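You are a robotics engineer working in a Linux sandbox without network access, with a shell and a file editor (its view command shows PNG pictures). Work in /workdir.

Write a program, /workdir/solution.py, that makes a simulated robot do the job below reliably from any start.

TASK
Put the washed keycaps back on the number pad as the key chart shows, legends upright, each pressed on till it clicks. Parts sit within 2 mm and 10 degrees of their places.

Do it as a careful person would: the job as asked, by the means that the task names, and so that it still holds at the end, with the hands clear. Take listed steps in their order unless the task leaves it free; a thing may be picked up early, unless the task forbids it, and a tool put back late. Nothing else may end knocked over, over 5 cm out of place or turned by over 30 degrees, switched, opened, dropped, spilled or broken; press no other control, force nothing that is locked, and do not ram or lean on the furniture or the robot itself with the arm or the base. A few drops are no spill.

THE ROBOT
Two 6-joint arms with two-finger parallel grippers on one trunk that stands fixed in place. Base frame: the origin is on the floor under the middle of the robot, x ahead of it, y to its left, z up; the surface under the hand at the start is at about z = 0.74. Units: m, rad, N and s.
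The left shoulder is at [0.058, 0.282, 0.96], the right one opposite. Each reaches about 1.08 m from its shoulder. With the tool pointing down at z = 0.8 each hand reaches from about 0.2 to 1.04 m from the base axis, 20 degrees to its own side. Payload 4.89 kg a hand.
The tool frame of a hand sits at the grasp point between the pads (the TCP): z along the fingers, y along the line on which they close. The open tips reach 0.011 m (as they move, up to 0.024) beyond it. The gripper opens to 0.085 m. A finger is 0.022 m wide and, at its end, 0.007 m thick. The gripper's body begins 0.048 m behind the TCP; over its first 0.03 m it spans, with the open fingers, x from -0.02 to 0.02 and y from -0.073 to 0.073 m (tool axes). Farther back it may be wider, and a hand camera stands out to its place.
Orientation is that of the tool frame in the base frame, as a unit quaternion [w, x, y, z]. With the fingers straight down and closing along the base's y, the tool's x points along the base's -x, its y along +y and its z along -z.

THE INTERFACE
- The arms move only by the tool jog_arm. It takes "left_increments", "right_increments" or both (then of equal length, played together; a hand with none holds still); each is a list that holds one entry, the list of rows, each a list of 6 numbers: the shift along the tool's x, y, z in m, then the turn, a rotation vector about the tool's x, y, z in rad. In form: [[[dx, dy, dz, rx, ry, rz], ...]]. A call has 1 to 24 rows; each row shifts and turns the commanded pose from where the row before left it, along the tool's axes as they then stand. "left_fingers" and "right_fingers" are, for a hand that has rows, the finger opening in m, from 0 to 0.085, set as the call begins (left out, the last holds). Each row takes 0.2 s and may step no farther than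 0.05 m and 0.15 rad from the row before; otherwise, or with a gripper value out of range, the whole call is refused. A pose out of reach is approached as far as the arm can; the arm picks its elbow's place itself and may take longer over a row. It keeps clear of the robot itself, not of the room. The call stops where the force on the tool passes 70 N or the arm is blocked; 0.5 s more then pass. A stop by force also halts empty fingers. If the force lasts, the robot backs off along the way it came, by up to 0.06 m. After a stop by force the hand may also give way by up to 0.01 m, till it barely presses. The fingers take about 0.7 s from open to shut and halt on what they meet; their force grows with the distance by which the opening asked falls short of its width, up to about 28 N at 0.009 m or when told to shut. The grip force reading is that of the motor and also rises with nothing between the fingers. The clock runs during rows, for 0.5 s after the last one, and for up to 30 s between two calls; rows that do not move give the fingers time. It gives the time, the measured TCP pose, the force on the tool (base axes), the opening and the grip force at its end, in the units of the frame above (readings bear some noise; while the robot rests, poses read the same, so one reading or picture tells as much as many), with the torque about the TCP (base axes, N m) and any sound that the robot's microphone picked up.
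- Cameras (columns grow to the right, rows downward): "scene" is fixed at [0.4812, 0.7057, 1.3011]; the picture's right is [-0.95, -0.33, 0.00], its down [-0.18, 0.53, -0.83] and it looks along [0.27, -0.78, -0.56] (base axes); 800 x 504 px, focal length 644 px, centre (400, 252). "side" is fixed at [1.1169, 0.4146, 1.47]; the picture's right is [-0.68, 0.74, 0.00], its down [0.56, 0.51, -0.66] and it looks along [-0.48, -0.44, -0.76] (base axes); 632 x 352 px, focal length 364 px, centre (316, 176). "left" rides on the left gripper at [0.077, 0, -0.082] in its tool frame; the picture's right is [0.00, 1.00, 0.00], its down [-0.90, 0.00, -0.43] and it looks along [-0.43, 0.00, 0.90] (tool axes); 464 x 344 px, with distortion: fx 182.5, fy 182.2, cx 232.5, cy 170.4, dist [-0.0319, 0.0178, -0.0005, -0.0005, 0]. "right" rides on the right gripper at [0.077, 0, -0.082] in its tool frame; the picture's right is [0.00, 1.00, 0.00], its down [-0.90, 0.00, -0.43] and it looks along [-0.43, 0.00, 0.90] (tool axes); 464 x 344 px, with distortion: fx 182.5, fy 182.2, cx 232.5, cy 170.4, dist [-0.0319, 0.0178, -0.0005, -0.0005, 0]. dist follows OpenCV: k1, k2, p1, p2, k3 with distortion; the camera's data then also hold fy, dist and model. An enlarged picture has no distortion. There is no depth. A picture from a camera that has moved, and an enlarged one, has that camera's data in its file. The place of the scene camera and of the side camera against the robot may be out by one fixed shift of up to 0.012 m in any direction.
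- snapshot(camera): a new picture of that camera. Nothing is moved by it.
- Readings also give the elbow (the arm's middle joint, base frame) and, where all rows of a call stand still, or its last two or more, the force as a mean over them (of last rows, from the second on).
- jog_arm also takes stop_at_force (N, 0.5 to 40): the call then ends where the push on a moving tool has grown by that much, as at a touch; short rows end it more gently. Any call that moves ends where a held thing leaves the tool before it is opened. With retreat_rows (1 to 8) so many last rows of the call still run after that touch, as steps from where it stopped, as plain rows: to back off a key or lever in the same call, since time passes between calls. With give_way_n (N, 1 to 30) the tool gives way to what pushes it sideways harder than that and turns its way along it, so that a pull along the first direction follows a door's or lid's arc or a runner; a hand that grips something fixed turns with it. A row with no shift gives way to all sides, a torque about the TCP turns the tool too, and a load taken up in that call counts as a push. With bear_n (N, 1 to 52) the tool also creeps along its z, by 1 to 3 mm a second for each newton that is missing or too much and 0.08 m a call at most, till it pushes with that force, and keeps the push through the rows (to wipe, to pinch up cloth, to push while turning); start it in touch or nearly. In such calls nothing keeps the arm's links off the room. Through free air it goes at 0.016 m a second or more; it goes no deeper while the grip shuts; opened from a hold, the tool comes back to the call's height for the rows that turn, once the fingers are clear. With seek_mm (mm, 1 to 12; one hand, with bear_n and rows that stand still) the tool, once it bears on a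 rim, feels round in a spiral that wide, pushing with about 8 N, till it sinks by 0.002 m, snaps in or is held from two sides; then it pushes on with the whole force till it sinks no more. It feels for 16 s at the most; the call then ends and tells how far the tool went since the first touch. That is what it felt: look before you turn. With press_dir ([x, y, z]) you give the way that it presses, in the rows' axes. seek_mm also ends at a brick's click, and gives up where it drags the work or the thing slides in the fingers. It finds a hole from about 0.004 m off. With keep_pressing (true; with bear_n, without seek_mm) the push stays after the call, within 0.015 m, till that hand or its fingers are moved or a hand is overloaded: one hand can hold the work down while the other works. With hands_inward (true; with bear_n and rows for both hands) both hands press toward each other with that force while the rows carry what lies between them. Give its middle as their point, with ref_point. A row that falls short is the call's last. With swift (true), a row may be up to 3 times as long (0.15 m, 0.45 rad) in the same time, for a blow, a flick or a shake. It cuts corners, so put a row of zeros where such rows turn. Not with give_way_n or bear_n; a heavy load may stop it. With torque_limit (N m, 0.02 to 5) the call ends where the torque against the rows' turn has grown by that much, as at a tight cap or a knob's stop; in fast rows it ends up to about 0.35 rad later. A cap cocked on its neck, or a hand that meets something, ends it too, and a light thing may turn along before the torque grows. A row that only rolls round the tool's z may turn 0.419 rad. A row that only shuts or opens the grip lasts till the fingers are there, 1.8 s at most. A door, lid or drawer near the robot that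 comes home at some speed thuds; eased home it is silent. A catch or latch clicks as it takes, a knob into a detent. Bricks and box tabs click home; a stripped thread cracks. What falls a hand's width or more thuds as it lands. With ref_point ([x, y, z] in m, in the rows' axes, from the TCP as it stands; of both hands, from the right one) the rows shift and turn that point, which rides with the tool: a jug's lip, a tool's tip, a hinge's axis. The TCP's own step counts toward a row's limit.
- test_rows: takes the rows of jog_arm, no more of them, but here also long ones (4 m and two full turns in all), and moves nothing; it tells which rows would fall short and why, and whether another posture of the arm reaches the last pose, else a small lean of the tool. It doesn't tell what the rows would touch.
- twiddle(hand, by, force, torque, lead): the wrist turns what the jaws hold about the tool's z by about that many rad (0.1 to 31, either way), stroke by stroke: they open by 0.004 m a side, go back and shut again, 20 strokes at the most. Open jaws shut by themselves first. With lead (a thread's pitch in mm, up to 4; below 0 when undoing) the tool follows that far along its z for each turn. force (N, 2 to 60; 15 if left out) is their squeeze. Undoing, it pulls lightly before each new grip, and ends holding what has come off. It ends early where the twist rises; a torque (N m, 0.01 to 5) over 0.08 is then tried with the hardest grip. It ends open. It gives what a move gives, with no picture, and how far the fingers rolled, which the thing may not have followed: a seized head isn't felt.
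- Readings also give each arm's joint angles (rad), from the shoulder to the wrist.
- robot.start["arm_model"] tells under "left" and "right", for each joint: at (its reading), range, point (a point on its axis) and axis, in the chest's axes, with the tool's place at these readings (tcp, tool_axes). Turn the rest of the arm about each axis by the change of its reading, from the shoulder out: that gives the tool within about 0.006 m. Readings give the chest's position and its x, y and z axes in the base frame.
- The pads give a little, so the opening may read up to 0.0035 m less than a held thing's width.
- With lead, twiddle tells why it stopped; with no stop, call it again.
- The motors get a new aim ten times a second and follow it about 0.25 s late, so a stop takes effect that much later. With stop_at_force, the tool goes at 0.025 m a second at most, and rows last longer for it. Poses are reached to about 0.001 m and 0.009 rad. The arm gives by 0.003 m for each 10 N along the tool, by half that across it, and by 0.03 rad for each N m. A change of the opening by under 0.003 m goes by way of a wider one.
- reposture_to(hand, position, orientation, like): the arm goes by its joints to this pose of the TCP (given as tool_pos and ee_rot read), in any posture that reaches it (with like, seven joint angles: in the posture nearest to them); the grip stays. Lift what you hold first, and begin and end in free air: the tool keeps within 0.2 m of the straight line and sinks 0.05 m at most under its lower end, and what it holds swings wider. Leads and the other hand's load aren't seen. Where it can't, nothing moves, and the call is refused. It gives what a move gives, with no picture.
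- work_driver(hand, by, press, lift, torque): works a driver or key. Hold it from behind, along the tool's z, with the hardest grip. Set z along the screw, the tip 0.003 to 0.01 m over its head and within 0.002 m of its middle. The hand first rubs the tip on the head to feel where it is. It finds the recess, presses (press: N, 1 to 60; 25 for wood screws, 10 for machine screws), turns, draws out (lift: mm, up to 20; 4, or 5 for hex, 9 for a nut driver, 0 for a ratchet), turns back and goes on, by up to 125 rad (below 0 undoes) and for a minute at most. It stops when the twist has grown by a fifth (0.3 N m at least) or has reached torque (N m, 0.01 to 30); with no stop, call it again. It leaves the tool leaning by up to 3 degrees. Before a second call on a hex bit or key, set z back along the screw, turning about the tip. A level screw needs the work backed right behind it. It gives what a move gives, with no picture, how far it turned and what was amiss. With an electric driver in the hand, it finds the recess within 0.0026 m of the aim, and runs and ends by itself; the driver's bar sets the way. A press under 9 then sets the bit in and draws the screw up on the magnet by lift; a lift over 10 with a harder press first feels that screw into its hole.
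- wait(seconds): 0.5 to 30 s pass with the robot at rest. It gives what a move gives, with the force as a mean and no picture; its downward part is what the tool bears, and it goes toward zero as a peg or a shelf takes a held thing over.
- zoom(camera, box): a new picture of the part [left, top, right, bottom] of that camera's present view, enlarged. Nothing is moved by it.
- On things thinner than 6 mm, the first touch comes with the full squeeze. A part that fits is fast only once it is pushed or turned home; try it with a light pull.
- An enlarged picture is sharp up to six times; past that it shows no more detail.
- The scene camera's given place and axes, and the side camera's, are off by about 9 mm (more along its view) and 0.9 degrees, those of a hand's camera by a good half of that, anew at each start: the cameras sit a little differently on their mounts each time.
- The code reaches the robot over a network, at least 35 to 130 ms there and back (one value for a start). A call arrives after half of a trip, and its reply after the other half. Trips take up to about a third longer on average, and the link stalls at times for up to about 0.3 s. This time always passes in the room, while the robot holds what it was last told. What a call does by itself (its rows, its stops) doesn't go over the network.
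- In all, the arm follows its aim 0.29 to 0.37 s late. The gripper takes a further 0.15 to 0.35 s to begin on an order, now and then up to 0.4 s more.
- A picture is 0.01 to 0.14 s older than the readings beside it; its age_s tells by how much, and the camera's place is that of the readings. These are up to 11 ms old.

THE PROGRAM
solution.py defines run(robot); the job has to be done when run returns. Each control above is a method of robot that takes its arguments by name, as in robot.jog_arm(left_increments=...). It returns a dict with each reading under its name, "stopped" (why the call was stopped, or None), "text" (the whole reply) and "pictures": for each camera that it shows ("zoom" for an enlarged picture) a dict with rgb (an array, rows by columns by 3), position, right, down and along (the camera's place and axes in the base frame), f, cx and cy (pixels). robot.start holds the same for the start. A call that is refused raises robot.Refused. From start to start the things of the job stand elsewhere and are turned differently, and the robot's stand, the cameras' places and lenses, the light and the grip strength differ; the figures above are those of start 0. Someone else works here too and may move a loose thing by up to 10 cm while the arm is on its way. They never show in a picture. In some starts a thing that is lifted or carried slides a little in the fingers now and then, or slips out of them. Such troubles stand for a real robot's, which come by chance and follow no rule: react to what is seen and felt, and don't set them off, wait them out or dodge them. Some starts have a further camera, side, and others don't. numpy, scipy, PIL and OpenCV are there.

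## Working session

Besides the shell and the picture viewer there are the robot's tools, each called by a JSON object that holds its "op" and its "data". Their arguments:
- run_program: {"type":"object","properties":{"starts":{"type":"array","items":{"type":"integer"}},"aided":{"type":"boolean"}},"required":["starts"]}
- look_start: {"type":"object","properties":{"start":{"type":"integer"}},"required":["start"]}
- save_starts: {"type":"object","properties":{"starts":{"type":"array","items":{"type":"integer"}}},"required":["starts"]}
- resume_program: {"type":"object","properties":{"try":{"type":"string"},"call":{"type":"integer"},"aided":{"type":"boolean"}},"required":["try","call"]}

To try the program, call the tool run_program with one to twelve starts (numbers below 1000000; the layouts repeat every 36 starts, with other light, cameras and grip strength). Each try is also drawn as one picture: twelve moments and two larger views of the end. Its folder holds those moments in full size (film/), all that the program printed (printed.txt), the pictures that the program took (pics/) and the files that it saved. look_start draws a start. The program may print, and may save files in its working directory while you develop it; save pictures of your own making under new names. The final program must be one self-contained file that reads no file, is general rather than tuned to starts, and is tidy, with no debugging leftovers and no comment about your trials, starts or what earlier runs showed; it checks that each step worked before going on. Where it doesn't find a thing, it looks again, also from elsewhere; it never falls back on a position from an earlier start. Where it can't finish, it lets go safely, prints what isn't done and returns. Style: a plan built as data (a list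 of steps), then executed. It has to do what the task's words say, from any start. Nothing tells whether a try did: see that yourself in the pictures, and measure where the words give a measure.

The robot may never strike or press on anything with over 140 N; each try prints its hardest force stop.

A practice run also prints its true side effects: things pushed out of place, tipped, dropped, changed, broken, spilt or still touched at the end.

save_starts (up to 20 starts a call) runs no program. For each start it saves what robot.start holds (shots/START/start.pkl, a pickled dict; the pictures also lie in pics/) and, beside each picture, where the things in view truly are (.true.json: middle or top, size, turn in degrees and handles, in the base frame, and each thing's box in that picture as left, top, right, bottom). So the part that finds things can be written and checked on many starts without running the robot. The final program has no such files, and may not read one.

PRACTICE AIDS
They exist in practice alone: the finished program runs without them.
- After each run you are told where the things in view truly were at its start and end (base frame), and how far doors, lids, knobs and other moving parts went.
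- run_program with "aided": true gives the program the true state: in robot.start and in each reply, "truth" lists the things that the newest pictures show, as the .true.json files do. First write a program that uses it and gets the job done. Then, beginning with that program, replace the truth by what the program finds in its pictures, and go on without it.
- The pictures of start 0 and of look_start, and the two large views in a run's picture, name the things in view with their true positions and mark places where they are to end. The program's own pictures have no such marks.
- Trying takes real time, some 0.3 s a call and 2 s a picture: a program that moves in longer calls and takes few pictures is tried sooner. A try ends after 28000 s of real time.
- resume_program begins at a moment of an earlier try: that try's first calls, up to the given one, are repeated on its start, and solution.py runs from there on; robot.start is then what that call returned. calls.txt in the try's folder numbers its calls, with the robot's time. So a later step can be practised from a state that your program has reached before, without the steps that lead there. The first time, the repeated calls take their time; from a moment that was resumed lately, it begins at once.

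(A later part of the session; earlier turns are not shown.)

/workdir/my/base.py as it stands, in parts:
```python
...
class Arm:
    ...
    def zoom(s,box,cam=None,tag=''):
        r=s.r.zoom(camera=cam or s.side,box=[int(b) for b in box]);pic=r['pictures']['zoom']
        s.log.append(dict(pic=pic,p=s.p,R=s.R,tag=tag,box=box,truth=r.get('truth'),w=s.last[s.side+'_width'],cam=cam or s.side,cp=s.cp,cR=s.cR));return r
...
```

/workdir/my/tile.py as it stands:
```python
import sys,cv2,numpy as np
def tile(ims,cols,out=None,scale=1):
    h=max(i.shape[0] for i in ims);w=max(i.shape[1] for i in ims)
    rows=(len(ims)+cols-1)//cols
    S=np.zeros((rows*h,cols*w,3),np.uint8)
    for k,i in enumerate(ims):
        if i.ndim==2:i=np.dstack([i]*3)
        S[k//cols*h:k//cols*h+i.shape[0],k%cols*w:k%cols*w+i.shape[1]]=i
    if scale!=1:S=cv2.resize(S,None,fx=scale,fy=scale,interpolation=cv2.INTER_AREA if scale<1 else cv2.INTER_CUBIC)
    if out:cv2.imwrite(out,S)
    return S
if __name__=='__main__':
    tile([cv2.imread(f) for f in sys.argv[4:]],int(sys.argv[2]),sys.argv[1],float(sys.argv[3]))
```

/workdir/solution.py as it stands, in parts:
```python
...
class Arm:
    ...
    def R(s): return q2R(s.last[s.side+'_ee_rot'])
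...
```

{"op": "run_program", "data": {"starts": [0], "aided": true}}

```text
start 0: the program ran to its end; ended at 58 s after 43 calls; force stops 0; side effects: none; picture: runs/006_start0/film.png
truly, at the start (base frame, m): num lock keycap middle [0.717, -0.088, 0.746], turned 136.0 degrees; divide keycap middle [0.686, 0.257, 0.746], turned -179.0 degrees; times keycap middle [0.869, -0.073, 0.746], turned -175.0 degrees; minus keycap middle [0.767, 0.261, 0.746], turned -158.0 degrees; one keycap middle [0.729, 0.314, 0.746], turned 148.0 degrees; two keycap middle [0.769, 0.313, 0.746], turned -112.0 degrees; three keycap middle [0.799, -0.022, 0.746], turned 136.0 degrees; four keycap middle [0.683, -0.015, 0.746], turned 127.0 degrees; five keycap middle [0.879, -0.172, 0.746], turned 39.0 degrees; six keycap middle [0.687, 0.044, 0.746], turned 92.0 degrees; seven keycap middle [0.94, 0.039, 0.746], turned 52.0 degrees; eight keycap middle [0.722, 0.096, 0.746], turned -39.0 degrees; nine keycap middle [0.651, -0.059, 0.746], turned -58.0 degrees; plus keycap middle [0.632, 0.289, 0.746], turned 49.0 degrees; enter keycap middle [0.708, 0.149, 0.746], turned 118.0 degrees; zero keycap middle [0.766, 0.196, 0.746], turned 56.0 degrees
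truly, at the end (base frame, m): num lock keycap middle [0.717, -0.088, 0.746], turned 136.0 degrees; divide keycap middle [0.686, 0.257, 0.746], turned -179.0 degrees; times keycap middle [0.869, -0.073, 0.746], turned -175.0 degrees; minus keycap middle [0.767, 0.261, 0.746], turned -158.0 degrees; one keycap middle [0.729, 0.314, 0.746], turned 148.0 degrees; two keycap middle [0.769, 0.313, 0.746], turned -112.0 degrees; three keycap middle [0.799, -0.022, 0.746], turned 136.0 degrees; four keycap middle [0.683, -0.015, 0.746], turned 127.0 degrees; five keycap middle [0.879, -0.172, 0.746], turned 39.0 degrees; six keycap middle [0.687, 0.044, 0.746], turned 92.0 degrees; seven keycap middle [0.94, 0.039, 0.746], turned 52.0 degrees; eight keycap middle [0.839, 0.099, 0.771], turned -89.0 degrees; nine keycap middle [0.651, -0.059, 0.746], turned -58.0 degrees; plus keycap middle [0.632, 0.289, 0.746], turned 49.0 degrees; enter keycap middle [0.708, 0.149, 0.746], turned 118.0 degrees; zero keycap middle [0.766, 0.196, 0.746], turned 56.0 degrees
 -1.6 31.8]
side cmd [0.839  0.0967 0.8014] err [-0.   0.7  0.4] rot [0. 0. 4.] F [-0.02, 1.94, 1.73] w 0.0152 28.0 None 33.4
   off [-0.  -2.3 31.4]
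 cmd [0.839  0.0997 0.8014] err [-0.1 -0.2  0.1] rot [-4.  0.  4.] F [0.3, 0.6, 0.2] w 0.0152 27.7 None 34.4
TRUTH [{'name': 'eight keycap', 'centre': [0.839, 0.1, 0.774], 'size': [0.018, 0.018, 0.012], 'yaw': -90.0, 'tilt': 0, 'foot_top_z': [0.768, 0.781]}]
open cmd [0.839  0.0997 0.8014] err [-0.  -0.   0.3] rot [-4.  0.  4.] F [-0.05, 0.01, 0.14] w 0.022 0.0 None 36.9
 cmd [0.839  0.0997 0.8134] err [-0.5 -0.2  0.2] rot [-4.  0.  4.] F [-0.5, 0.1, 0.3] w 0.022 0.1 None 37.8
TRUTH [{'name': 'eight keycap', 'centre': [0.839, 0.099, 0.772], 'size': [0.018, 0.018, 0.012], 'yaw': -90.0, 'tilt': 0, 'foot_top_z': [0.766, 0.778]}]
shut cmd [0.839  0.0997 0.8134] err [-0.4 -0.2  0.1] rot [-4.  0.  4.] F [-0.32, 0.05, 0.03] w 0.0001 22.5 None 40.5
 cmd [0.839  0.0997 0.805 ] err [-0.4 -0.2  0.5] rot [-4.  0.  4.] F [0.1, -0.1, 0.2] w 0.0001 23.1 None 41.5
press cmd [0.839  0.0997 0.804 ] err [-0.4 -0.3  0.5] rot [-4.  0.  4.] F [0.08, 0.14, -0.18] w 0.0001 23.0 None 43.0
press cmd [0.839  0.0997 0.803 ] err [-0.4 -0.3  0.5] rot [-4.  0.  4.] F [-0.06, -0.14, 0.15] w 0.0001 22.3 None 44.6
press cmd [0.839  0.0997 0.802 ] err [ 0.5  0.1 -0.1] rot [-4.  0.  4.] F [-0.04, 0.14, 0.22] w 0.0001 17.3 None 46.2
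press cmd [0.839  0.0997 0.801 ] err [0.5 0.1 0.6] rot [-4.  0.  4.] F [0.35, 0.08, 1.9] w 0.0001 17.5 None 47.9
   >> heard: snap
press cmd [0.839  0.0997 0.8   ] err [ 0.4 -0.2  0.9] rot [-4.  0.  4.] F [-0.54, 0.26, 2.78] w 0.0001 18.2 None 49.5
press cmd [0.839  0.0997 0.799 ] err [ 0.4 -0.3  1.9] rot [-4.  0.  4.] F [-0.53, 0.03, 4.25] w 0.0001 18.3 None 51.0
press cmd [0.839  0.0997 0.798 ] err [0.1 0.1 2.8] rot [-4. -2.  4.] F [-0.12, -0.91, 6.12] w 0.0001 17.6 None 52.6
press cmd [0.839  0.0997 0.797 ] err [ 0.5 -0.1  3.8] rot [-4. -2.  4.] F [-1.29, 0.32, 8.22] w 0.0001 18.0 None 54.2
TRUTH [{'name': 'eight keycap', 'centre': [0.839, 0.099, 0.771], 'size': [0.018, 0.018, 0.012], 'yaw': -89.0, 'tilt': 0, 'foot_top_z': [0.765, 0.777]}]
 cmd [0.839  0.0997 0.817 ] err [-0.4 -0.4 -0.2] rot [-4.  0.  4.] F [-0.71, 0.05, 0.23] w 0.0001 23.0 None 55.7
open cmd [0.839  0.0997 0.817 ] err [-0.3 -0.4 -0.3] rot [-4.  0.  4.] F [-0.06, 0.06, 0.02] w 0.0298 0.0 None 58.1
TRUTH [{'name': 'eight keycap', 'centre': [0.839, 0.099, 0.771], 'size': [0.018, 0.018, 0.012], 'yaw': -89.0, 'tilt': 0, 'foot_top_z': [0.765, 0.777]}]
```

```bash
cd /workdir; cut -c1-200 runs/006_start0/printed.txt | head -36; cat > my/zs.py <<'E'
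import sys,glob,cv2;sys.path.insert(0,'/workdir/my')
from tile import tile
fs=sorted(glob.glob(f'/workdir/runs/{sys.argv[1]}*/pics/*zoom.png'),key=lambda f:int(f.split('/')[-1].split('_')[0]))
if len(sys.argv)>4: fs=[f for f in fs if int(sys.argv[4])<=int(f.split('/')[-1].split('_')[0])<=int(sys.argv[5])]
ims=[cv2.imread(f) for f in fs]
ims=[(i if i.shape[1]<500 else i[78:426,168:632]).copy() for i in ims]
for i,f in zip(ims,fs):cv2.putText(i,f.split('/')[-1].split('_')[0],(5,25),0,.9,(0,255,255),2)
tile(ims,int(sys.argv[2]),'/workdir/my/v1.png',float(sys.argv[3]))
E
python3 my/zs.py 006 3 .8
```

```text
 cmd [0.722 0.096 0.8  ] err [-1.5 -0.2  0.4] rot [ 1. -2.  1.] F [-0.5, -0.5, -0.6] w 0.0305 0.0 None 2.4
 cmd [0.722 0.096 0.773] err [-0.4  0.   0.4] rot [0. 0. 1.] F [0.6, -1.0, -0.6] w 0.0305 0.0 None 3.3
grip cmd [0.722 0.096 0.773] err [-0.5  0.1  0.4] rot [0. 0. 1.] F [-0.06, -0.06, -0.03] w 0.0152 27.5 None 5.7
 cmd [0.722 0.096 0.82 ] err [ 0.4 -0.3 -0.1] rot [0. 0. 1.] F [-0.3, 0.2, 0.0] w 0.0152 27.8 None 6.8
 cmd [0.839  0.0997 0.82  ] err [-0.  -0.  -0.2] rot [-4.  2.  2.] F [-0.2, -0.1, 0.3] w 0.0152 27.8 None 9.0
 cmd [0.839  0.0997 0.8054] err [-0.3 -0.   0.2] rot [-4.  0.  4.] F [0.5, 0.0, 0.6] w 0.0152 27.5 None 10.0
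 cmd [0.839  0.0997 0.8014] err [ 0.  -0.2  0.2] rot [-4.  0.  4.] F [0.32, -0.04, 0.17] w 0.0152 27.4 None 11.3
side cmd [0.84   0.0997 0.8014] err [0.  0.2 0.2] rot [-4.  0.  4.] F [-0.33, 0.14, -0.09] w 0.0152 27.7 None 12.9
   off [ 1.   0.2 31.2]
side cmd [0.841  0.0997 0.8014] err [-0.2  0.4  0.6] rot [-4.  2.  4.] F [-0.94, -0.1, 0.98] w 0.0152 27.5 None 14.5
   off [ 1.8  0.4 31.6]
side cmd [0.842  0.0997 0.8014] err [-0.9 -0.2  0.4] rot [-4.  4.  4.] F [-2.75, 0.24, 2.82] w 0.0152 27.4 None 16.2
   off [ 2.1 -0.2 31.4]
 cmd [0.839  0.0997 0.8014] err [ 0.4 -0.1  0. ] rot [-4.  0.  4.] F [0.7, 0.9, 0.3] w 0.0152 28.5 None 17.1
side cmd [0.838  0.0997 0.8014] err [0.2 0.5 0.4] rot [-2.  0.  4.] F [0.38, -0.03, 0.42] w 0.0152 27.5 None 18.7
   off [-0.8  0.5 31.4]
side cmd [0.837  0.0997 0.8014] err [0.5 0.1 1. ] rot [-4.  0.  4.] F [1.02, -0.19, 0.98] w 0.0152 27.7 None 20.3
   off [-1.5  0.1 32. ]
side cmd [0.836  0.0997 0.8014] err [0.5 0.4 0.8] rot [-2. -4.  4.] F [2.12, -0.19, 2.15] w 0.0152 27.5 None 21.8
   off [-2.5  0.4 31.8]
 cmd [0.839  0.0997 0.8014] err [-0.5 -0.  -0.7] rot [-2.  2.  4.] F [-0.8, 0.1, -0.3] w 0.0152 27.6 None 22.8
side cmd [0.839  0.1007 0.8014] err [ 0.2  0.1 -0.1] rot [-4.  2.  4.] F [-0.66, -0.81, 0.46] w 0.0152 28.0 None 24.4
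   off [ 0.2  1.1 30.9]
side cmd [0.839  0.1017 0.8014] err [-0.3 -0.3  0.2] rot [-4.  0.  4.] F [0.06, -0.97, 0.85] w 0.0152 27.5 None 25.9
   off [-0.3  1.7 31.2]
side cmd [0.839  0.1027 0.8014] err [ 0.6 -0.4  1.1] rot [-6.  0.  4.] F [-0.17, -2.39, 1.86] w 0.0152 28.2 None 27.5
   off [ 0.6  2.6 32.1]
 cmd [0.839  0.0997 0.8014] err [ 0.   0.5 -0.2] rot [-2.  2.  4.] F [0.6, 0.5, 0.2] w 0.0152 27.8 None 28.5
side cmd [0.839  0.0987 0.8014] err [0.4 0.4 0.1] rot [-2.  0.  4.] F [-0.38, 0.54, 0.18] w 0.0152 27.9 None 30.0
   off [ 0.4 -0.6 31.1]
side cmd [0.839  0.0977 0.8014] err [-0.2  0.4  0.8] rot [-2.  0.  4.] F [-0.1, 1.43, 1.3] w 0.0152 27.8 None 31.8
   off [-0.2 -1.6 31.8]
side cmd [0.839  0.0967 0.8014] err [-0.   0.7  0.4] rot [0. 0. 4.] F [-0.02, 1.94, 1.73] w 0.0152 28.0 None 33.4
   off [-0.  -2.3 31.4]
 cmd [0.839  0.0997 0.8014] err [-0.1 -0.2  0.1] rot [-4.  0.  4.] F [0.3, 0.6, 0.2] w 0.0152 27.7 None 34.4
TRUTH [{'name': 'eight keycap', 'centre': [0.839, 0.1, 0.774], 'size': [0.018, 0.018, 0.012], 'yaw': -90.0, 'tilt': 0, 'foot_top_z': [0.768, 0.781]}]
```

View /workdir/my/v1.png

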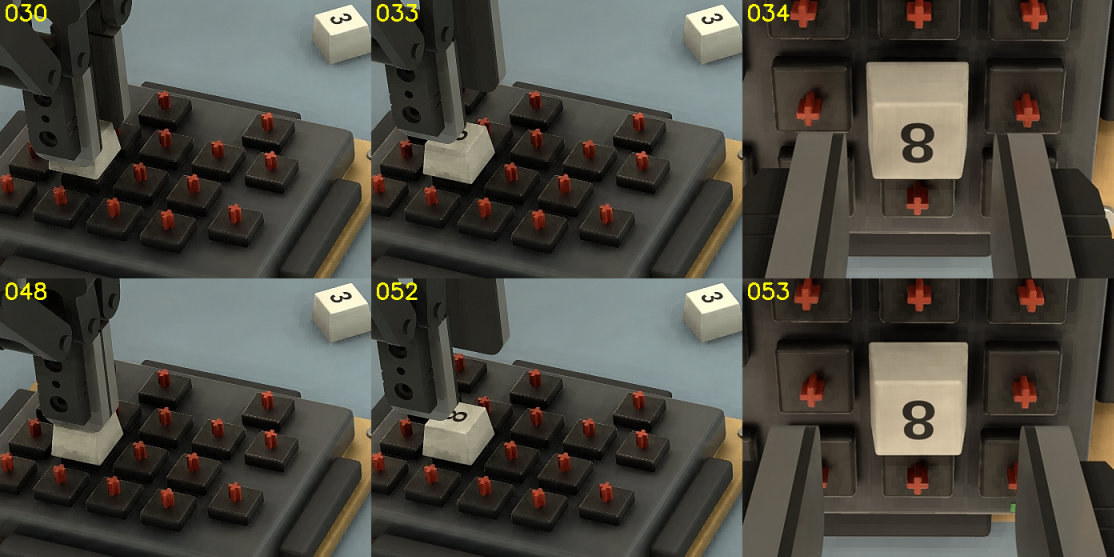

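```bash
cd /workdir; cat > my/reach.py <<'E'
import pickle,cv2,numpy as np,json,glob,sys
sys.path.insert(0,'my')
from tile import tile
np.set_printoptions(suppress=True,linewidth=200)
ims=[]
for s in range(36):
    d=pickle.load(open(f'shots/{s}/start.pkl','rb'))
    T={}
    for f in glob.glob(f'shots/{s}/pics/*.true.json'):
        for t in json.load(open(f))['things']: T[t['name']]=t
    P=np.array([t['centre'] for t in T.values()])[:,:2]
    ax=[np.array(d['arm_model'][h]['point'][0][:2]) for h in ('left','right')]
    D=np.minimum(*[np.linalg.norm(P-a,axis=1) for a in ax])
    pads=[]
    for cam in ('scene','side'):
        c=d['pictures'][cam]
        X,Y=np.meshgrid(np.arange(1.2,.35,-.002),np.arange(.7,-.4,-.002),indexing='ij')
        q=(np.dstack([X,Y,X*0+.765])-c['position'])@np.array([c['right'],c['down'],c['along']]).T
        im=cv2.remap(c['rgb'],(q[...,0]/q[...,2]*c['f']+c['cx']).astype('f4'),(q[...,1]/q[...,2]*c['f']+c['cy']).astype('f4'),1)
        f=im.astype('f4');red=((f[...,0]>1.5*f[...,1])&(f[...,1]<1.5*f[...,2])&(f[...,0]>50)).astype('f4')*(np.hypot(X-P[:,0].mean()-.04,Y-P[:,1].mean())<.16)
        b=cv2.blur(red,(55,55));i=np.unravel_index(b.argmax(),b.shape);w=red*(np.hypot(X-X[i],Y-Y[i])<.08)
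        pads.append(np.array([(X*w).sum(),(Y*w).sum()])/(w.sum()+1e-9))
    dd=np.linalg.norm(P[:,None]-P[None],axis=2)+np.eye(len(P))
    print(s,ax[0],np.sort(D)[-4:].round(3),'pad',np.round(pads,3).tolist(),np.linalg.norm(pads[0]-ax[0]).round(3),np.linalg.norm(pads[0]-ax[1]).round(3),'minsep',dd.min().round(3))
E
python3 my/reach.py
```

```text
0 [0.06 0.42] [0.839 0.856 0.88  0.959] pad [[0.837, 0.098], [0.837, 0.093]] 0.841 0.934 minsep 0.04
1 [0.06 0.42] [0.91  0.925 0.943 0.953] pad [[0.82, 0.103], [0.836, 0.102]] 0.823 0.923 minsep 0.041
2 [0.06 0.42] [0.88  0.885 0.944 0.948] pad [[0.841, 0.032], [0.821, 0.039]] 0.872 0.903 minsep 0.06
3 [0.06 0.42] [0.634 0.641 0.671 0.727] pad [[0.633, 0.531], [0.624, 0.544]] 0.584 1.111 minsep 0.044
4 [0.06 0.42] [0.896 0.908 0.929 0.994] pad [[0.867, 0.101], [0.873, 0.089]] 0.868 0.961 minsep 0.042
5 [0.06 0.42] [0.871 0.891 0.921 0.938] pad [[0.803, 0.029], [0.835, 0.037]] 0.84 0.868 minsep 0.049
6 [0.06 0.42] [0.829 0.864 0.908 0.914] pad [[0.826, 0.055], [0.823, 0.069]] 0.849 0.901 minsep 0.045
7 [0.06 0.42] [0.885 0.909 0.989 1.002] pad [[0.887, 0.037], [0.882, 0.052]] 0.911 0.945 minsep 0.039
8 [0.06 0.42] [0.866 0.872 0.895 0.951] pad [[0.849, 0.089], [0.791, 0.091]] 0.856 0.939 minsep 0.046
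9 [0.06 0.42] [0.819 0.821 0.863 0.946] pad [[0.821, 0.052], [0.831, 0.033]] 0.846 0.896 minsep 0.045
10 [0.06 0.42] [0.837 0.852 0.888 0.935] pad [[0.81, 0.116], [0.827, 0.146]] 0.809 0.922 minsep 0.041
11 [0.06 0.42] [0.896 0.899 0.98  1.016] pad [[0.886, 0.005], [0.899, 0.07]] 0.924 0.929 minsep 0.047
12 [0.06 0.42] [0.884 0.89  0.921 0.937] pad [[0.816, 0.069], [0.827, 0.028]] 0.833 0.901 minsep 0.045
13 [0.06 0.42] [0.927 0.982 1.004 1.024] pad [[0.868, 0.085], [0.869, 0.09]] 0.875 0.953 minsep 0.046
14 [0.06 0.42] [0.838 0.871 0.914 0.942] pad [[0.836, 0.041], [0.82, 0.036]] 0.864 0.903 minsep 0.048
15 [0.06 0.42] [0.871 0.874 0.882 0.981] pad [[0.84, 0.069], [0.815, 0.089]] 0.855 0.92 minsep 0.04
16 [0.06 0.42] [0.894 0.904 0.905 0.905] pad [[0.815, 0.087], [0.829, 0.085]] 0.825 0.909 minsep 0.042
17 [0.06 0.42] [0.859 0.884 0.91  0.947] pad [[0.829, 0.041], [0.806, 0.058]] 0.857 0.897 minsep 0.047
18 [0.06 0.42] [0.878 0.882 0.892 0.956] pad [[0.842, 0.012], [0.832, 0.03]] 0.882 0.893 minsep 0.048
19 [0.06 0.42] [0.9   0.911 0.932 0.941] pad [[0.832, 0.05], [0.83, 0.061]] 0.856 0.904 minsep 0.052
20 [0.06 0.42] [0.864 0.88  0.914 0.921] pad [[0.809, 0.084], [0.821, 0.039]] 0.821 0.903 minsep 0.048
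21 [0.06 0.42] [0.895 0.946 0.983 0.988] pad [[0.827, 0.044], [0.834, 0.055]] 0.854 0.897 minsep 0.042
22 [0.06 0.42] [0.865 0.887 0.89  0.928] pad [[0.816, 0.066], [0.816, 0.047]] 0.835 0.899 minsep 0.044
23 [0.06 0.42] [0.823 0.918 0.918 0.946] pad [[0.816, 0.045], [0.829, 0.045]] 0.844 0.888 minsep 0.042
24 [0.06 0.42] [0.827 0.857 0.876 0.944] pad [[0.822, 0.029], [0.804, 0.042]] 0.857 0.884 minsep 0.043
25 [0.06 0.42] [0.796 0.816 0.874 0.9  ] pad [[0.838, 0.072], [0.831, 0.107]] 0.853 0.921 minsep 0.043
26 [0.06 0.42] [0.891 0.925 0.935 0.95 ] pad [[0.82, 0.104], [0.829, 0.093]] 0.823 0.923 minsep 0.048
27 [0.06 0.42] [0.842 0.88  0.917 0.977] pad [[0.844, 0.028], [0.818, 0.034]] 0.877 0.903 minsep 0.052
28 [0.06 0.42] [0.915 0.923 0.944 0.995] pad [[0.869, 0.098], [0.862, 0.091]] 0.871 0.961 minsep 0.048
29 [0.06 0.42] [0.94  0.947 0.978 0.985] pad [[0.898, 0.054], [0.88, 0.098]] 0.914 0.963 minsep 0.037
30 [0.06 0.42] [0.886 0.891 0.931 0.934] pad [[0.841, 0.043], [0.846, 0.032]] 0.867 0.908 minsep 0.039
31 [0.06 0.42] [0.801 0.821 0.828 0.887] pad [[0.808, 0.059], [0.831, 0.042]] 0.83 0.888 minsep 0.039
32 [0.06 0.42] [0.919 0.962 0.966 0.982] pad [[0.872, 0.099], [0.854, 0.1]] 0.873 0.964 minsep 0.043
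33 [0.06 0.42] [0.839 0.851 0.884 0.984] pad [[0.826, 0.049], [0.822, 0.026]] 0.851 0.898 minsep 0.054
34 [0.06 0.42] [0.865 0.865 0.91  0.965] pad [[0.792, 0.006], [0.821, 0.029]] 0.841 0.847 minsep 0.039
35 [0.06 0.42] [0.899 0.933 0.938 0.942] pad [[0.843, 0.049], [0.822, 0.045]] 0.867 0.913 minsep 0.045
```

```bash
mkdir -p /workdir/src; cd /workdir; cat > src/core.py <<'E'
import itertools
from dataclasses import dataclass

import cv2
import numpy as np
from scipy.optimize import least_squares
from scipy.spatial.transform import Rotation

# The key chart: legend -> (column, row, width, depth) in key pitches, row 0 farthest from the user.
CHART = {
    "Num": (0, 0, 1, 1), "/": (1, 0, 1, 1), "x": (2, 0, 1, 1), "-": (3, 0, 1, 1),
    "7": (0, 1, 1, 1), "8": (1, 1, 1, 1), "9": (2, 1, 1, 1), "+": (3, 1.5, 1, 2),
    "4": (0, 2, 1, 1), "5": (1, 2, 1, 1), "6": (2, 2, 1, 1),
    "1": (0, 3, 1, 1), "2": (1, 3, 1, 1), "3": (2, 3, 1, 1), "Enter": (3, 3.5, 1, 2),
    "0": (0.5, 4, 2, 1), "Del": (2, 4, 1, 1),
}
PITCH = 0.01905
TABLE_Z = 0.74
STEM_MIDDLE = 0.028
TIP = 0.024
X, Y, Z = np.eye(3)
DOWN = np.diag([-1.0, 1.0, -1.0])
KEYS = np.array([[(c - 1.5) * PITCH, (2 - r) * PITCH, 0] for c, r, _, _ in CHART.values()])


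class Trouble(Exception):
    """A step did not work."""


def turn(vector):
    return cv2.Rodrigues(np.asarray(vector, float))[0]


def turn_vector(matrix):
    return Rotation.from_matrix(matrix).as_rotvec()


def wrap(angle):
    return (angle + np.pi) % (2 * np.pi) - np.pi


def norm(vectors):
    return np.linalg.norm(vectors, axis=-1)


def heading(vector):
    return np.arctan2(vector[1], vector[0])


@dataclass
class Pose:
    p: np.ndarray
    R: np.ndarray

    def __matmul__(self, other):
        return Pose(self.p + self.R @ other.p, self.R @ other.R)

    def inverse(self):
        return Pose(-self.R.T @ self.p, self.R.T)

    def apply(self, points):
        return np.asarray(points) @ self.R.T + self.p

    def shifted(self, by):
        return Pose(self.p + by, self.R)

    def at_height(self, z):
        return Pose(np.array([self.p[0], self.p[1], z]), self.R)


def pose_of(numbers):
    return Pose(np.array(numbers[:3], float), turn(numbers[3:6]))


class View:
    """A picture with its pinhole camera."""

    def __init__(self, picture, mount_error=np.zeros(6)):
        axes = np.column_stack([picture["right"], picture["down"], picture["along"]])
        self.given = Pose(np.array(picture["position"]), turn(turn_vector(axes)))
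        self.pose = self.given @ pose_of(mount_error)
        self.rgb, self.f = np.ascontiguousarray(picture["rgb"]), picture["f"]
        self.centre = np.array([picture["cx"], picture["cy"]]) - 0.5
        self.size = np.array(self.rgb.shape[1::-1])

    def project(self, points, pose=None):
        pose = pose or self.pose
        local = (np.asarray(points) - pose.p) @ pose.R
        return local[..., :2] / np.maximum(local[..., 2:], 1e-3) * self.f + self.centre

    def rays(self, pixels):
        flat = (np.asarray(pixels, float) - self.centre) / self.f
        return np.concatenate([flat, np.ones_like(flat[..., :1])], -1) @ self.pose.R.T

    def on_level(self, pixels, z):
        rays = self.rays(pixels)
        return self.pose.p + rays * (z - self.pose.p[2]) / np.minimum(rays[..., 2:], -1e-3)

    def sample(self, points, image=None):
        pixels = self.project(points).astype(np.float32)
        return cv2.remap(self.rgb if image is None else image, pixels, None, cv2.INTER_LINEAR)

    def scale(self, point):
        """Pixels per metre at a point."""
        return self.f / ((point - self.pose.p) @ self.pose.R[:, 2])


def plane_grid(pose, half_x, half_y, step):
    """Points of a pose's x-y plane, laid out like a picture with y upward."""
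    xs, ys = (np.arange(-round(h / step), round(h / step) + 1) * step for h in (half_x, half_y))
    gx, gy = np.meshgrid(xs, -ys)
    return pose.apply(np.dstack([gx, gy, np.zeros_like(gx)]))


def zoom_box(view, point, span):
    """The box of a camera's plain view that shows `span` metres round a point."""
    height = np.clip(span * view.scale(point), view.size[1] / 6, view.size[1])
    half = view.size * height / view.size[1] / 2
    middle = np.clip(view.project(point), half, view.size - half)
    return [int(round(v)) for v in (*(middle - half), *(middle + half))]


def stem_pixels(view, near):
    """Middles of the red spots that are of a stem's size."""
    rgb = view.rgb.astype(np.float32)
    red = rgb[..., 0] - 1.55 * rgb[..., 1:].max(-1) > 6
    _, _, stats, middles = cv2.connectedComponentsWithStats(red.astype(np.uint8))
    area = stats[:, 4] / view.scale(near) ** 2
    whole = (stats[:, :2] > 1).all(1) & (stats[:, :2] + stats[:, 2:4] < view.size - 1).all(1)
    return middles[whole & (area > 5e-6) & (area < 45e-6)]


def match_stems(view, near):
    """Lays the chart's pattern on the stems in a view: (pad pose, key indices, their pixels) or None."""
    pixels = stem_pixels(view, near)
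    if not 14 <= len(pixels) <= 40:
        return None
    spots = view.on_level(pixels, TABLE_Z + STEM_MIDDLE) @ [1, 1j, 0]
    keys = KEYS @ [1, 1j, 0]
    steps = (spots[:, None] - spots).ravel()
    steps = steps[abs(abs(steps) / PITCH - 1) < 0.09]
    spin = np.exp(1j * np.angle((steps ** 4).sum()) / 4)
    spin *= np.median(abs(steps)) / PITCH if len(steps) else 1
    trials = [(keys - key) * spin * 1j ** k + spot for k in range(4) for spot in spots for key in keys[4:7]]
    gaps = abs(np.array(trials)[:, :, None] - spots)
    best = np.minimum(gaps.min(2), 0.005).sum(1).argmin()
    found = np.flatnonzero(gaps[best].min(1) < 0.0045)
    if len(found) < 15:
        return None
    nearest = gaps[best].argmin(1)[found]
    spin, middle = np.polyfit(keys[found], spots[nearest], 1)
    pad = Pose(np.array([middle.real, middle.imag, TABLE_Z]), turn(Z * np.angle(spin)))
    return pad, found, pixels[nearest]


def pad_guesses(view, count=3):
    """Places in a view where small red specks crowd on a dark ground."""
    grid = plane_grid(Pose(np.array([0.7, 0, TABLE_Z + STEM_MIDDLE]), np.eye(3)), 0.5, 0.9, 0.002)
    rgb = view.sample(grid).astype(np.float32)
    redness = np.log((rgb[..., 0] + 10) / (rgb[..., 1] + 10))
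    specks = cv2.morphologyEx(redness, cv2.MORPH_TOPHAT, np.ones((7, 7))) > 0.2
    dark = cv2.blur(rgb[..., 1], (9, 9)) < 0.8 * np.median(view.rgb[..., 1])
    crowd = cv2.blur(cv2.dilate((specks & dark).astype(np.float32), np.ones((7, 7))), (41, 41))
    for _ in range(count):
        place = grid[np.unravel_index(crowd.argmax(), crowd.shape)]
        if crowd.max() > 0.1:
            yield place
        crowd[norm(grid - place) < 0.1] = 0


class Hand:
    """One arm with its gripper and camera. Its poses are those of the point between the fingertips."""

    def __init__(self, robot, side):
        self.robot, self.side, self.reading = robot, side, robot.start
        self.aim = self.home = self.pose
        self.plain = View(robot.start["pictures"][side])
        self.mount = self.pose.inverse() @ self.plain.given
        self.mount_error = np.zeros(6)
        self.calibrated = False
        self.heard = ""
        model = robot.start["arm_model"][side]
        points = np.array(model["point"]) + robot.start["chest position"]
        across = np.array(model["axis"][1])
        self.shoulder = points[0]
        self.offset = (points[6] - points[0]) @ across
        self.span = sum(norm(np.cross(points[b] - points[a], across)) for a, b in ((1, 3), (3, 4)))
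        self.wrist_link = abs((points[6] - points[5]) @ model["axis"][5])
        self.length = (self.pose.p - points[5]) @ self.pose.R[:, 2]
        self.roll_limit = model["range"][6][1]

    @property
    def pose(self):
        w, *xyz = self.reading[self.side + "_ee_rot"]
        axes = Rotation.from_quat([*xyz, w]).as_matrix()
        return Pose(self.reading[self.side + "_tool_pos"] + axes[:, 2] * TIP, axes)

    @property
    def width(self):
        return self.reading[self.side + "_width"]

    @property
    def force(self):
        return np.array(self.reading.get(self.side + "_mean force", self.reading[self.side + "_force"]))

    def posture(self, pose):
        """For a pose: the arm's length to spare, the heading of the arm and the wrist's roll."""
        tool = pose.R[:, 2]
        wrist = pose.p - tool * self.length - self.shoulder
        pan = heading(wrist) - np.arcsin(np.clip(self.offset / norm(wrist[:2]), -1, 1))
        across = np.array([-np.sin(pan), np.cos(pan), 0])
        link = np.cross(tool, across)
        link /= norm(link)
        spare = self.span - norm(wrist - link * self.wrist_link - across * self.offset)
        return spare, pan, np.arctan2(-link @ pose.R[:, 1], -link @ pose.R[:, 0])

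    def reaches(self, pose, margin=0.008):
        spare, _, roll = self.posture(pose)
        return margin < spare < 0.55 and abs(roll) < self.roll_limit - 0.12

    def outward(self, point):
        """The heading of the arm when its hand hangs over a point."""
        return self.posture(Pose(point, DOWN))[1]

    def _angles(self, pose):
        """The tool's lean and its yaw, unwrapped as the wrist has to turn."""
        axis = np.cross(-Z, pose.R[:, 2])
        lean = axis / max(norm(axis), 1e-9) * np.arccos(np.clip(-pose.R[2, 2], -1, 1))
        yaw = heading(turn(-lean) @ -pose.R[:, 0])
        _, pan, roll = self.posture(pose)
        return np.array([lean[0], lean[1], pan + roll + wrap(yaw - pan - roll)])

    def _rows(self, start, goal, step):
        first, last = self._angles(start), self._angles(goal)
        swing = norm(last[:2] - first[:2]) + abs(last[2] - first[2])
        count = int(max(norm(goal.p - start.p) / step, swing / 0.14)) + 1
        rows, before = [], start
        for share in np.arange(1, count + 1) / count:
            angles = first + (last - first) * share
            pose = Pose(start.p + (goal.p - start.p) * share, turn(angles * [1, 1, 0]) @ turn(angles * Z) @ DOWN)
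            change = before.inverse() @ pose
            rows.append([*change.p.tolist(), *turn_vector(change.R).tolist()])
            before = pose
        return rows

    def move(self, *goals, fingers=None, step=0.035, rest=0, **options):
        """Goes straight from goal to goal; tells why it was stopped, if it was."""
        rows = []
        for goal in goals:
            rows += self._rows(self.aim, goal, step)
            self.aim = goal
        rows += [[0.0] * 6] * rest
        if fingers is not None:
            options[self.side + "_fingers"] = float(fingers)
        self.heard = ""
        for first in range(0, len(rows), 24):
            self.reading = self.robot.jog_arm(**{self.side + "_increments": [rows[first:first + 24]]}, **options)
            self.heard += " ".join(line for line in self.reading["text"].splitlines() if line.startswith("heard"))
            if self.reading["stopped"]:
                break
        miss = self.aim.inverse() @ self.pose
        astray = norm(miss.p) > 0.003 or norm(turn_vector(miss.R)) > 0.02
        if self.reading["stopped"] or (astray and norm(self.force) < 3):
            self.aim = self.pose
        return self.reading["stopped"]

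    def camera(self, pose=None):
        """The plain view's geometry with the hand at a pose."""
        self.plain.pose = (pose or self.pose) @ self.mount @ pose_of(self.mount_error)
        return self.plain

    def picture(self, box):
        return View(self.robot.zoom(camera=self.side, box=box)["pictures"]["zoom"], self.mount_error)

    def look(self, point, span):
        return self.picture(zoom_box(self.camera(), point, span))

    def vantage(self, point, distance, yaw=0.0, lean=0.0, sway=0.0, ahead=0.25):
        """A reachable pose whose camera has a point at that distance, `ahead` rad off its axis, away from the fingers."""
        out = turn(Z * self.outward(point))
        sight = self.mount.apply(distance * np.array([0, -np.sin(ahead), np.cos(ahead)]))
        for more in np.arange(0, 0.8, 0.05):
            axes = out @ turn(-Y * (lean + more)) @ turn(X * sway) @ turn(Z * yaw) @ DOWN
            pose = Pose(point - axes @ sight, axes)
            if self.reaches(pose):
                return pose
        return None


def fit_mount(sightings, pad, pad_known):
    """The camera's error on its mount, and the pad's pose, from stems seen from several sides."""
    def unpack(x):
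        return x[:6], pad if pad_known else pad @ pose_of([*x[6:9], 0, 0, x[9]])

    def misses(x):
        error, place = unpack(x)
        stems = place.apply(KEYS + Z * STEM_MIDDLE)
        return np.concatenate([(view.project(stems[keys], view.given @ pose_of(error)) - pixels).ravel()
                               for view, keys, pixels in sightings])

    fit = least_squares(misses, np.zeros(6 if pad_known else 10), x_scale=1e-3, loss="soft_l1")
    return *unpack(fit.x), np.median(abs(fit.fun))
E
cat > src/dbg.py <<'E'


import pickle, time
np.set_printoptions(suppress=True, linewidth=200, precision=4)
_run = run
NAMES = dict(zip("num lock,divide,times,minus,one,two,three,four,five,six,seven,eight,nine,plus,enter,zero".split(","), "Num / x - 1 2 3 4 5 6 7 8 9 + Enter 0".split()))
class Spy:
    def __init__(s, robot):
        s.r = robot; s.start = robot.start; s.Refused = robot.Refused; s.log = []; s.n = 0; s.truth = {}; s.note(robot.start); s.extra = {}; s.last = robot.start; s.tag = ''
    def note(s, r):
        for t in r.get('truth') or []:
            s.truth[NAMES.get(t['name'].replace(' keycap', ''), t['name'])] = t
    def __getattr__(s, name):
        def call(**k):
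            r = getattr(s.r, name)(**k); s.n += 1; s.note(r)
            if name == 'zoom':
                import sys
                f = sys._getframe(1); st = []
                while f and len(st) < 6: st.append(f.f_code.co_name); f = f.f_back
                pic = dict(r['pictures']['zoom']); pic['rgb'] = cv2.imencode('.png', pic['rgb'])[1]
                s.log.append(dict(n=s.n, cam=k['camera'], pic=pic, truth=dict(s.truth), stack=st, tag=s.tag, reading={a: b for a, b in s.last.items() if a.startswith(('left', 'right', 'clock'))}))
            elif 'clock' in r:
                s.last = r
                ex = [l for l in r['text'].split('\n') if not l.startswith(('left_', 'right_', 'clock', 'chest', 'left joints', 'right joints'))]
                if ex and ex != ['heard: snap']: print('   >> call', s.n, r['clock'], ' | '.join(ex))
            return r
        return call
def run(robot):
    global SPY
    SPY = Spy(robot); t = time.time()
    try: _run(SPY)
    finally:
        pickle.dump(dict(log=SPY.log, extra=SPY.extra), open('log.pkl', 'wb')); print('real', round(time.time() - t), 'cpu', round(time.process_time()))
E
cat > src/exp1.py <<'E'

def setup(robot):
    hands=[Hand(robot,s) for s in ('left','right')]
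    pad=None
    for cam,pic in robot.start['pictures'].items():
        v=View(pic)
        for g in pad_guesses(v):
            z=View(robot.zoom(camera=cam,box=zoom_box(v,g,0.15))['pictures']['zoom'])
            m=match_stems(z,g);print(cam,g,m and (m[0].p,heading(m[0].R[:,1]),len(m[1])))
            if m: pad=m[0];break
        if pad:break
    hands.sort(key=lambda h:norm(h.shoulder-pad.p))
    for h in hands:
        h.park=Pose(h.shoulder+[.42,0,0.02],DOWN)
    hands[1].move(hands[1].park)
    for h in hands:
        S=[];c=pad.p+Z*STEM_MIDDLE
        if norm((h.shoulder-c)[:2])>1.05: continue
        SPY.tag='cal'
        for yaw,lean,sway,dist in [(0,0,0,.22),(0,.4,0,.19),(1.4,0,.3,.19),(1.4,0,-.2,.18),(-1.4,0,-.3,.19),(-1.4,0,.2,.18)]:
            p=h.vantage(c,dist,yaw,lean,sway)
            if p is None: print('no vantage');continue
            h.move(p,rest=1)
            v=h.look(c,.115);m=match_stems(v,c)
            print(h.side,p.p,h.posture(p),h.reading[h.side+'_joint angles'],(h.pose.p-p.p)*1e3,m and len(m[1]))
            if m:
                S.append((v,m[1],m[2]))
                if not hands[0].calibrated: pad=m[0];c=pad.p+Z*STEM_MIDDLE
        e,p2,res=fit_mount(S,pad,False);print('free',e,p2.p,heading(p2.R[:,1]),res)
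        h.mount_error,pad,res=fit_mount(S,pad,hands[0].calibrated);h.calibrated=True
        print('CAL',h.side,h.mount_error,pad.p,heading(pad.R[:,1]),res)
        SPY.extra[h.side]=h.mount_error;SPY.extra['pad']=(pad.p,pad.R)
        SPY.tag='survey'
        for lat in ((-.13,.0) if h.side=='left' else (.1,.22)):
            p=h.vantage(pad.apply([lat,0,0]),.32,lean=.2,ahead=.3)
            if p:
                h.move(p,rest=1);h.picture([0,0,260,195]);h.picture([204,0,464,195])
        if h is hands[0]: h.move(h.park)
    hands[1].move(hands[1].park)
    return hands,pad
E
cat > src/exp1b.py <<'E'

def run(robot):
    hands,pad=setup(robot)
    T={n:np.array(t['centre']) for n,t in robot.truth.items()}
    if abs(T['Num'][0]-.717)<.001 and abs(T['Num'][1]+.088)<.001: T['Del']=np.array([.925,.152,.746])
    for h in hands:
        for n,c in T.items():
            if min(hands,key=lambda h:norm(h.shoulder-c)) is not h: continue
            if n in robot.truth: c=np.array(robot.truth[n]['centre'])
            SPY.tag='cap '+n
            for yaw in ((0,.5,-.5,.9) if n=='Del' else (0,)):
                p=h.vantage(c,.17,yaw,ahead=.3)
                h.move(p,rest=1);h.look(c,.05)
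        h.move(h.park)
E
cat src/core.py src/exp1.py src/exp1b.py src/dbg.py > solution.py
cat > my/t_guess.py <<'E'
import sys,pickle;sys.path.insert(0,'src')
from core import *
for s in range(36):
    d=pickle.load(open(f'shots/{s}/start.pkl','rb'))
    print(s,{c:[g[:2].round(2).tolist() for g in pad_guesses(View(p),2)] for c,p in d['pictures'].items()})
E
python3 my/t_guess.py | head -14
```

```text
0 {'scene': [[0.84, 0.1], [0.86, -0.42]], 'right': [[0.8, 0.09]], 'left': [[1.15, -0.17], [0.59, 0.71]], 'side': [[0.83, 0.1], [0.87, -0.4]]}
1 {'scene': [[0.82, 0.12], [0.81, -0.32]], 'right': [[0.82, 0.1], [0.85, -0.41]], 'left': [[0.82, 0.09], [0.85, -0.38]], 'side': [[0.83, 0.09], [0.74, 0.05]]}
2 {'scene': [[0.84, 0.03], [0.49, 0.74]], 'right': [], 'left': [[0.83, 0.04], [1.08, -0.2]], 'side': [[0.83, 0.04], [0.83, -0.45]]}
3 {'scene': [[0.63, 0.53], [0.22, 0.66]], 'right': [[0.63, 0.52], [0.99, 0.2]], 'left': [[0.61, 0.54], [0.87, 0.1]], 'side': [[0.62, 0.56], [1.0, 0.2]]}
4 {'scene': [[0.87, 0.09], [0.66, 0.9]], 'right': [[0.83, 0.07], [0.86, -0.42]], 'left': [[0.87, 0.09], [1.05, -0.06]], 'side': [[0.88, 0.09], [0.92, -0.41]]}
5 {'scene': [[0.8, 0.02], [0.44, 0.52]], 'right': [[0.81, 0.04], [0.83, -0.46]], 'left': [[0.76, 0.04], [0.42, 0.75]], 'side': [[0.54, 0.76], [0.74, 0.9]]}
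6 {'scene': [[0.82, 0.07], [0.83, -0.37]], 'right': [[0.83, 0.03], [0.84, -0.47]], 'left': [[0.81, 0.05]], 'side': [[0.83, 0.06], [0.53, 0.71]]}
7 {'scene': [[0.89, 0.03], [0.87, -0.07]], 'right': [[0.74, -0.46]], 'left': [[0.86, 0.05]], 'side': [[0.88, 0.06], [0.89, -0.42]]}
8 {'scene': [[0.85, 0.09], [0.88, -0.41]], 'right': [[0.79, -0.42], [0.77, 0.13]], 'left': [[0.83, 0.1], [0.43, 0.81]], 'side': [[0.83, 0.09], [0.86, -0.44]]}
9 {'scene': [[0.82, 0.05], [0.44, 0.63]], 'right': [[0.86, -0.46], [0.83, 0.04]], 'left': [[0.43, 0.75]], 'side': [[0.83, 0.04], [0.84, -0.46]]}
10 {'scene': [[0.82, 0.12], [0.84, -0.39]], 'right': [[0.81, 0.13], [0.84, -0.37]], 'left': [[0.82, 0.19], [0.83, -0.3]], 'side': [[0.83, 0.14], [0.51, 0.9]]}
11 {'scene': [[0.88, 0.02], [0.89, -0.47]], 'right': [[0.85, 0.04], [0.89, -0.45]], 'left': [[0.87, 0.04], [0.89, -0.47]], 'side': [[0.89, 0.06], [0.66, 0.58]]}
12 {'scene': [[0.82, 0.06], [0.46, 0.62]], 'right': [[0.82, 0.03], [0.84, -0.44]], 'left': [[0.79, 0.04], [0.84, -0.44]], 'side': [[0.83, 0.03], [0.83, -0.45]]}
13 {'scene': [[0.87, 0.08], [0.89, -0.43]], 'right': [[0.87, 0.09], [0.89, -0.42]], 'left': [], 'side': [[0.88, 0.09], [0.59, 0.65]]}
```

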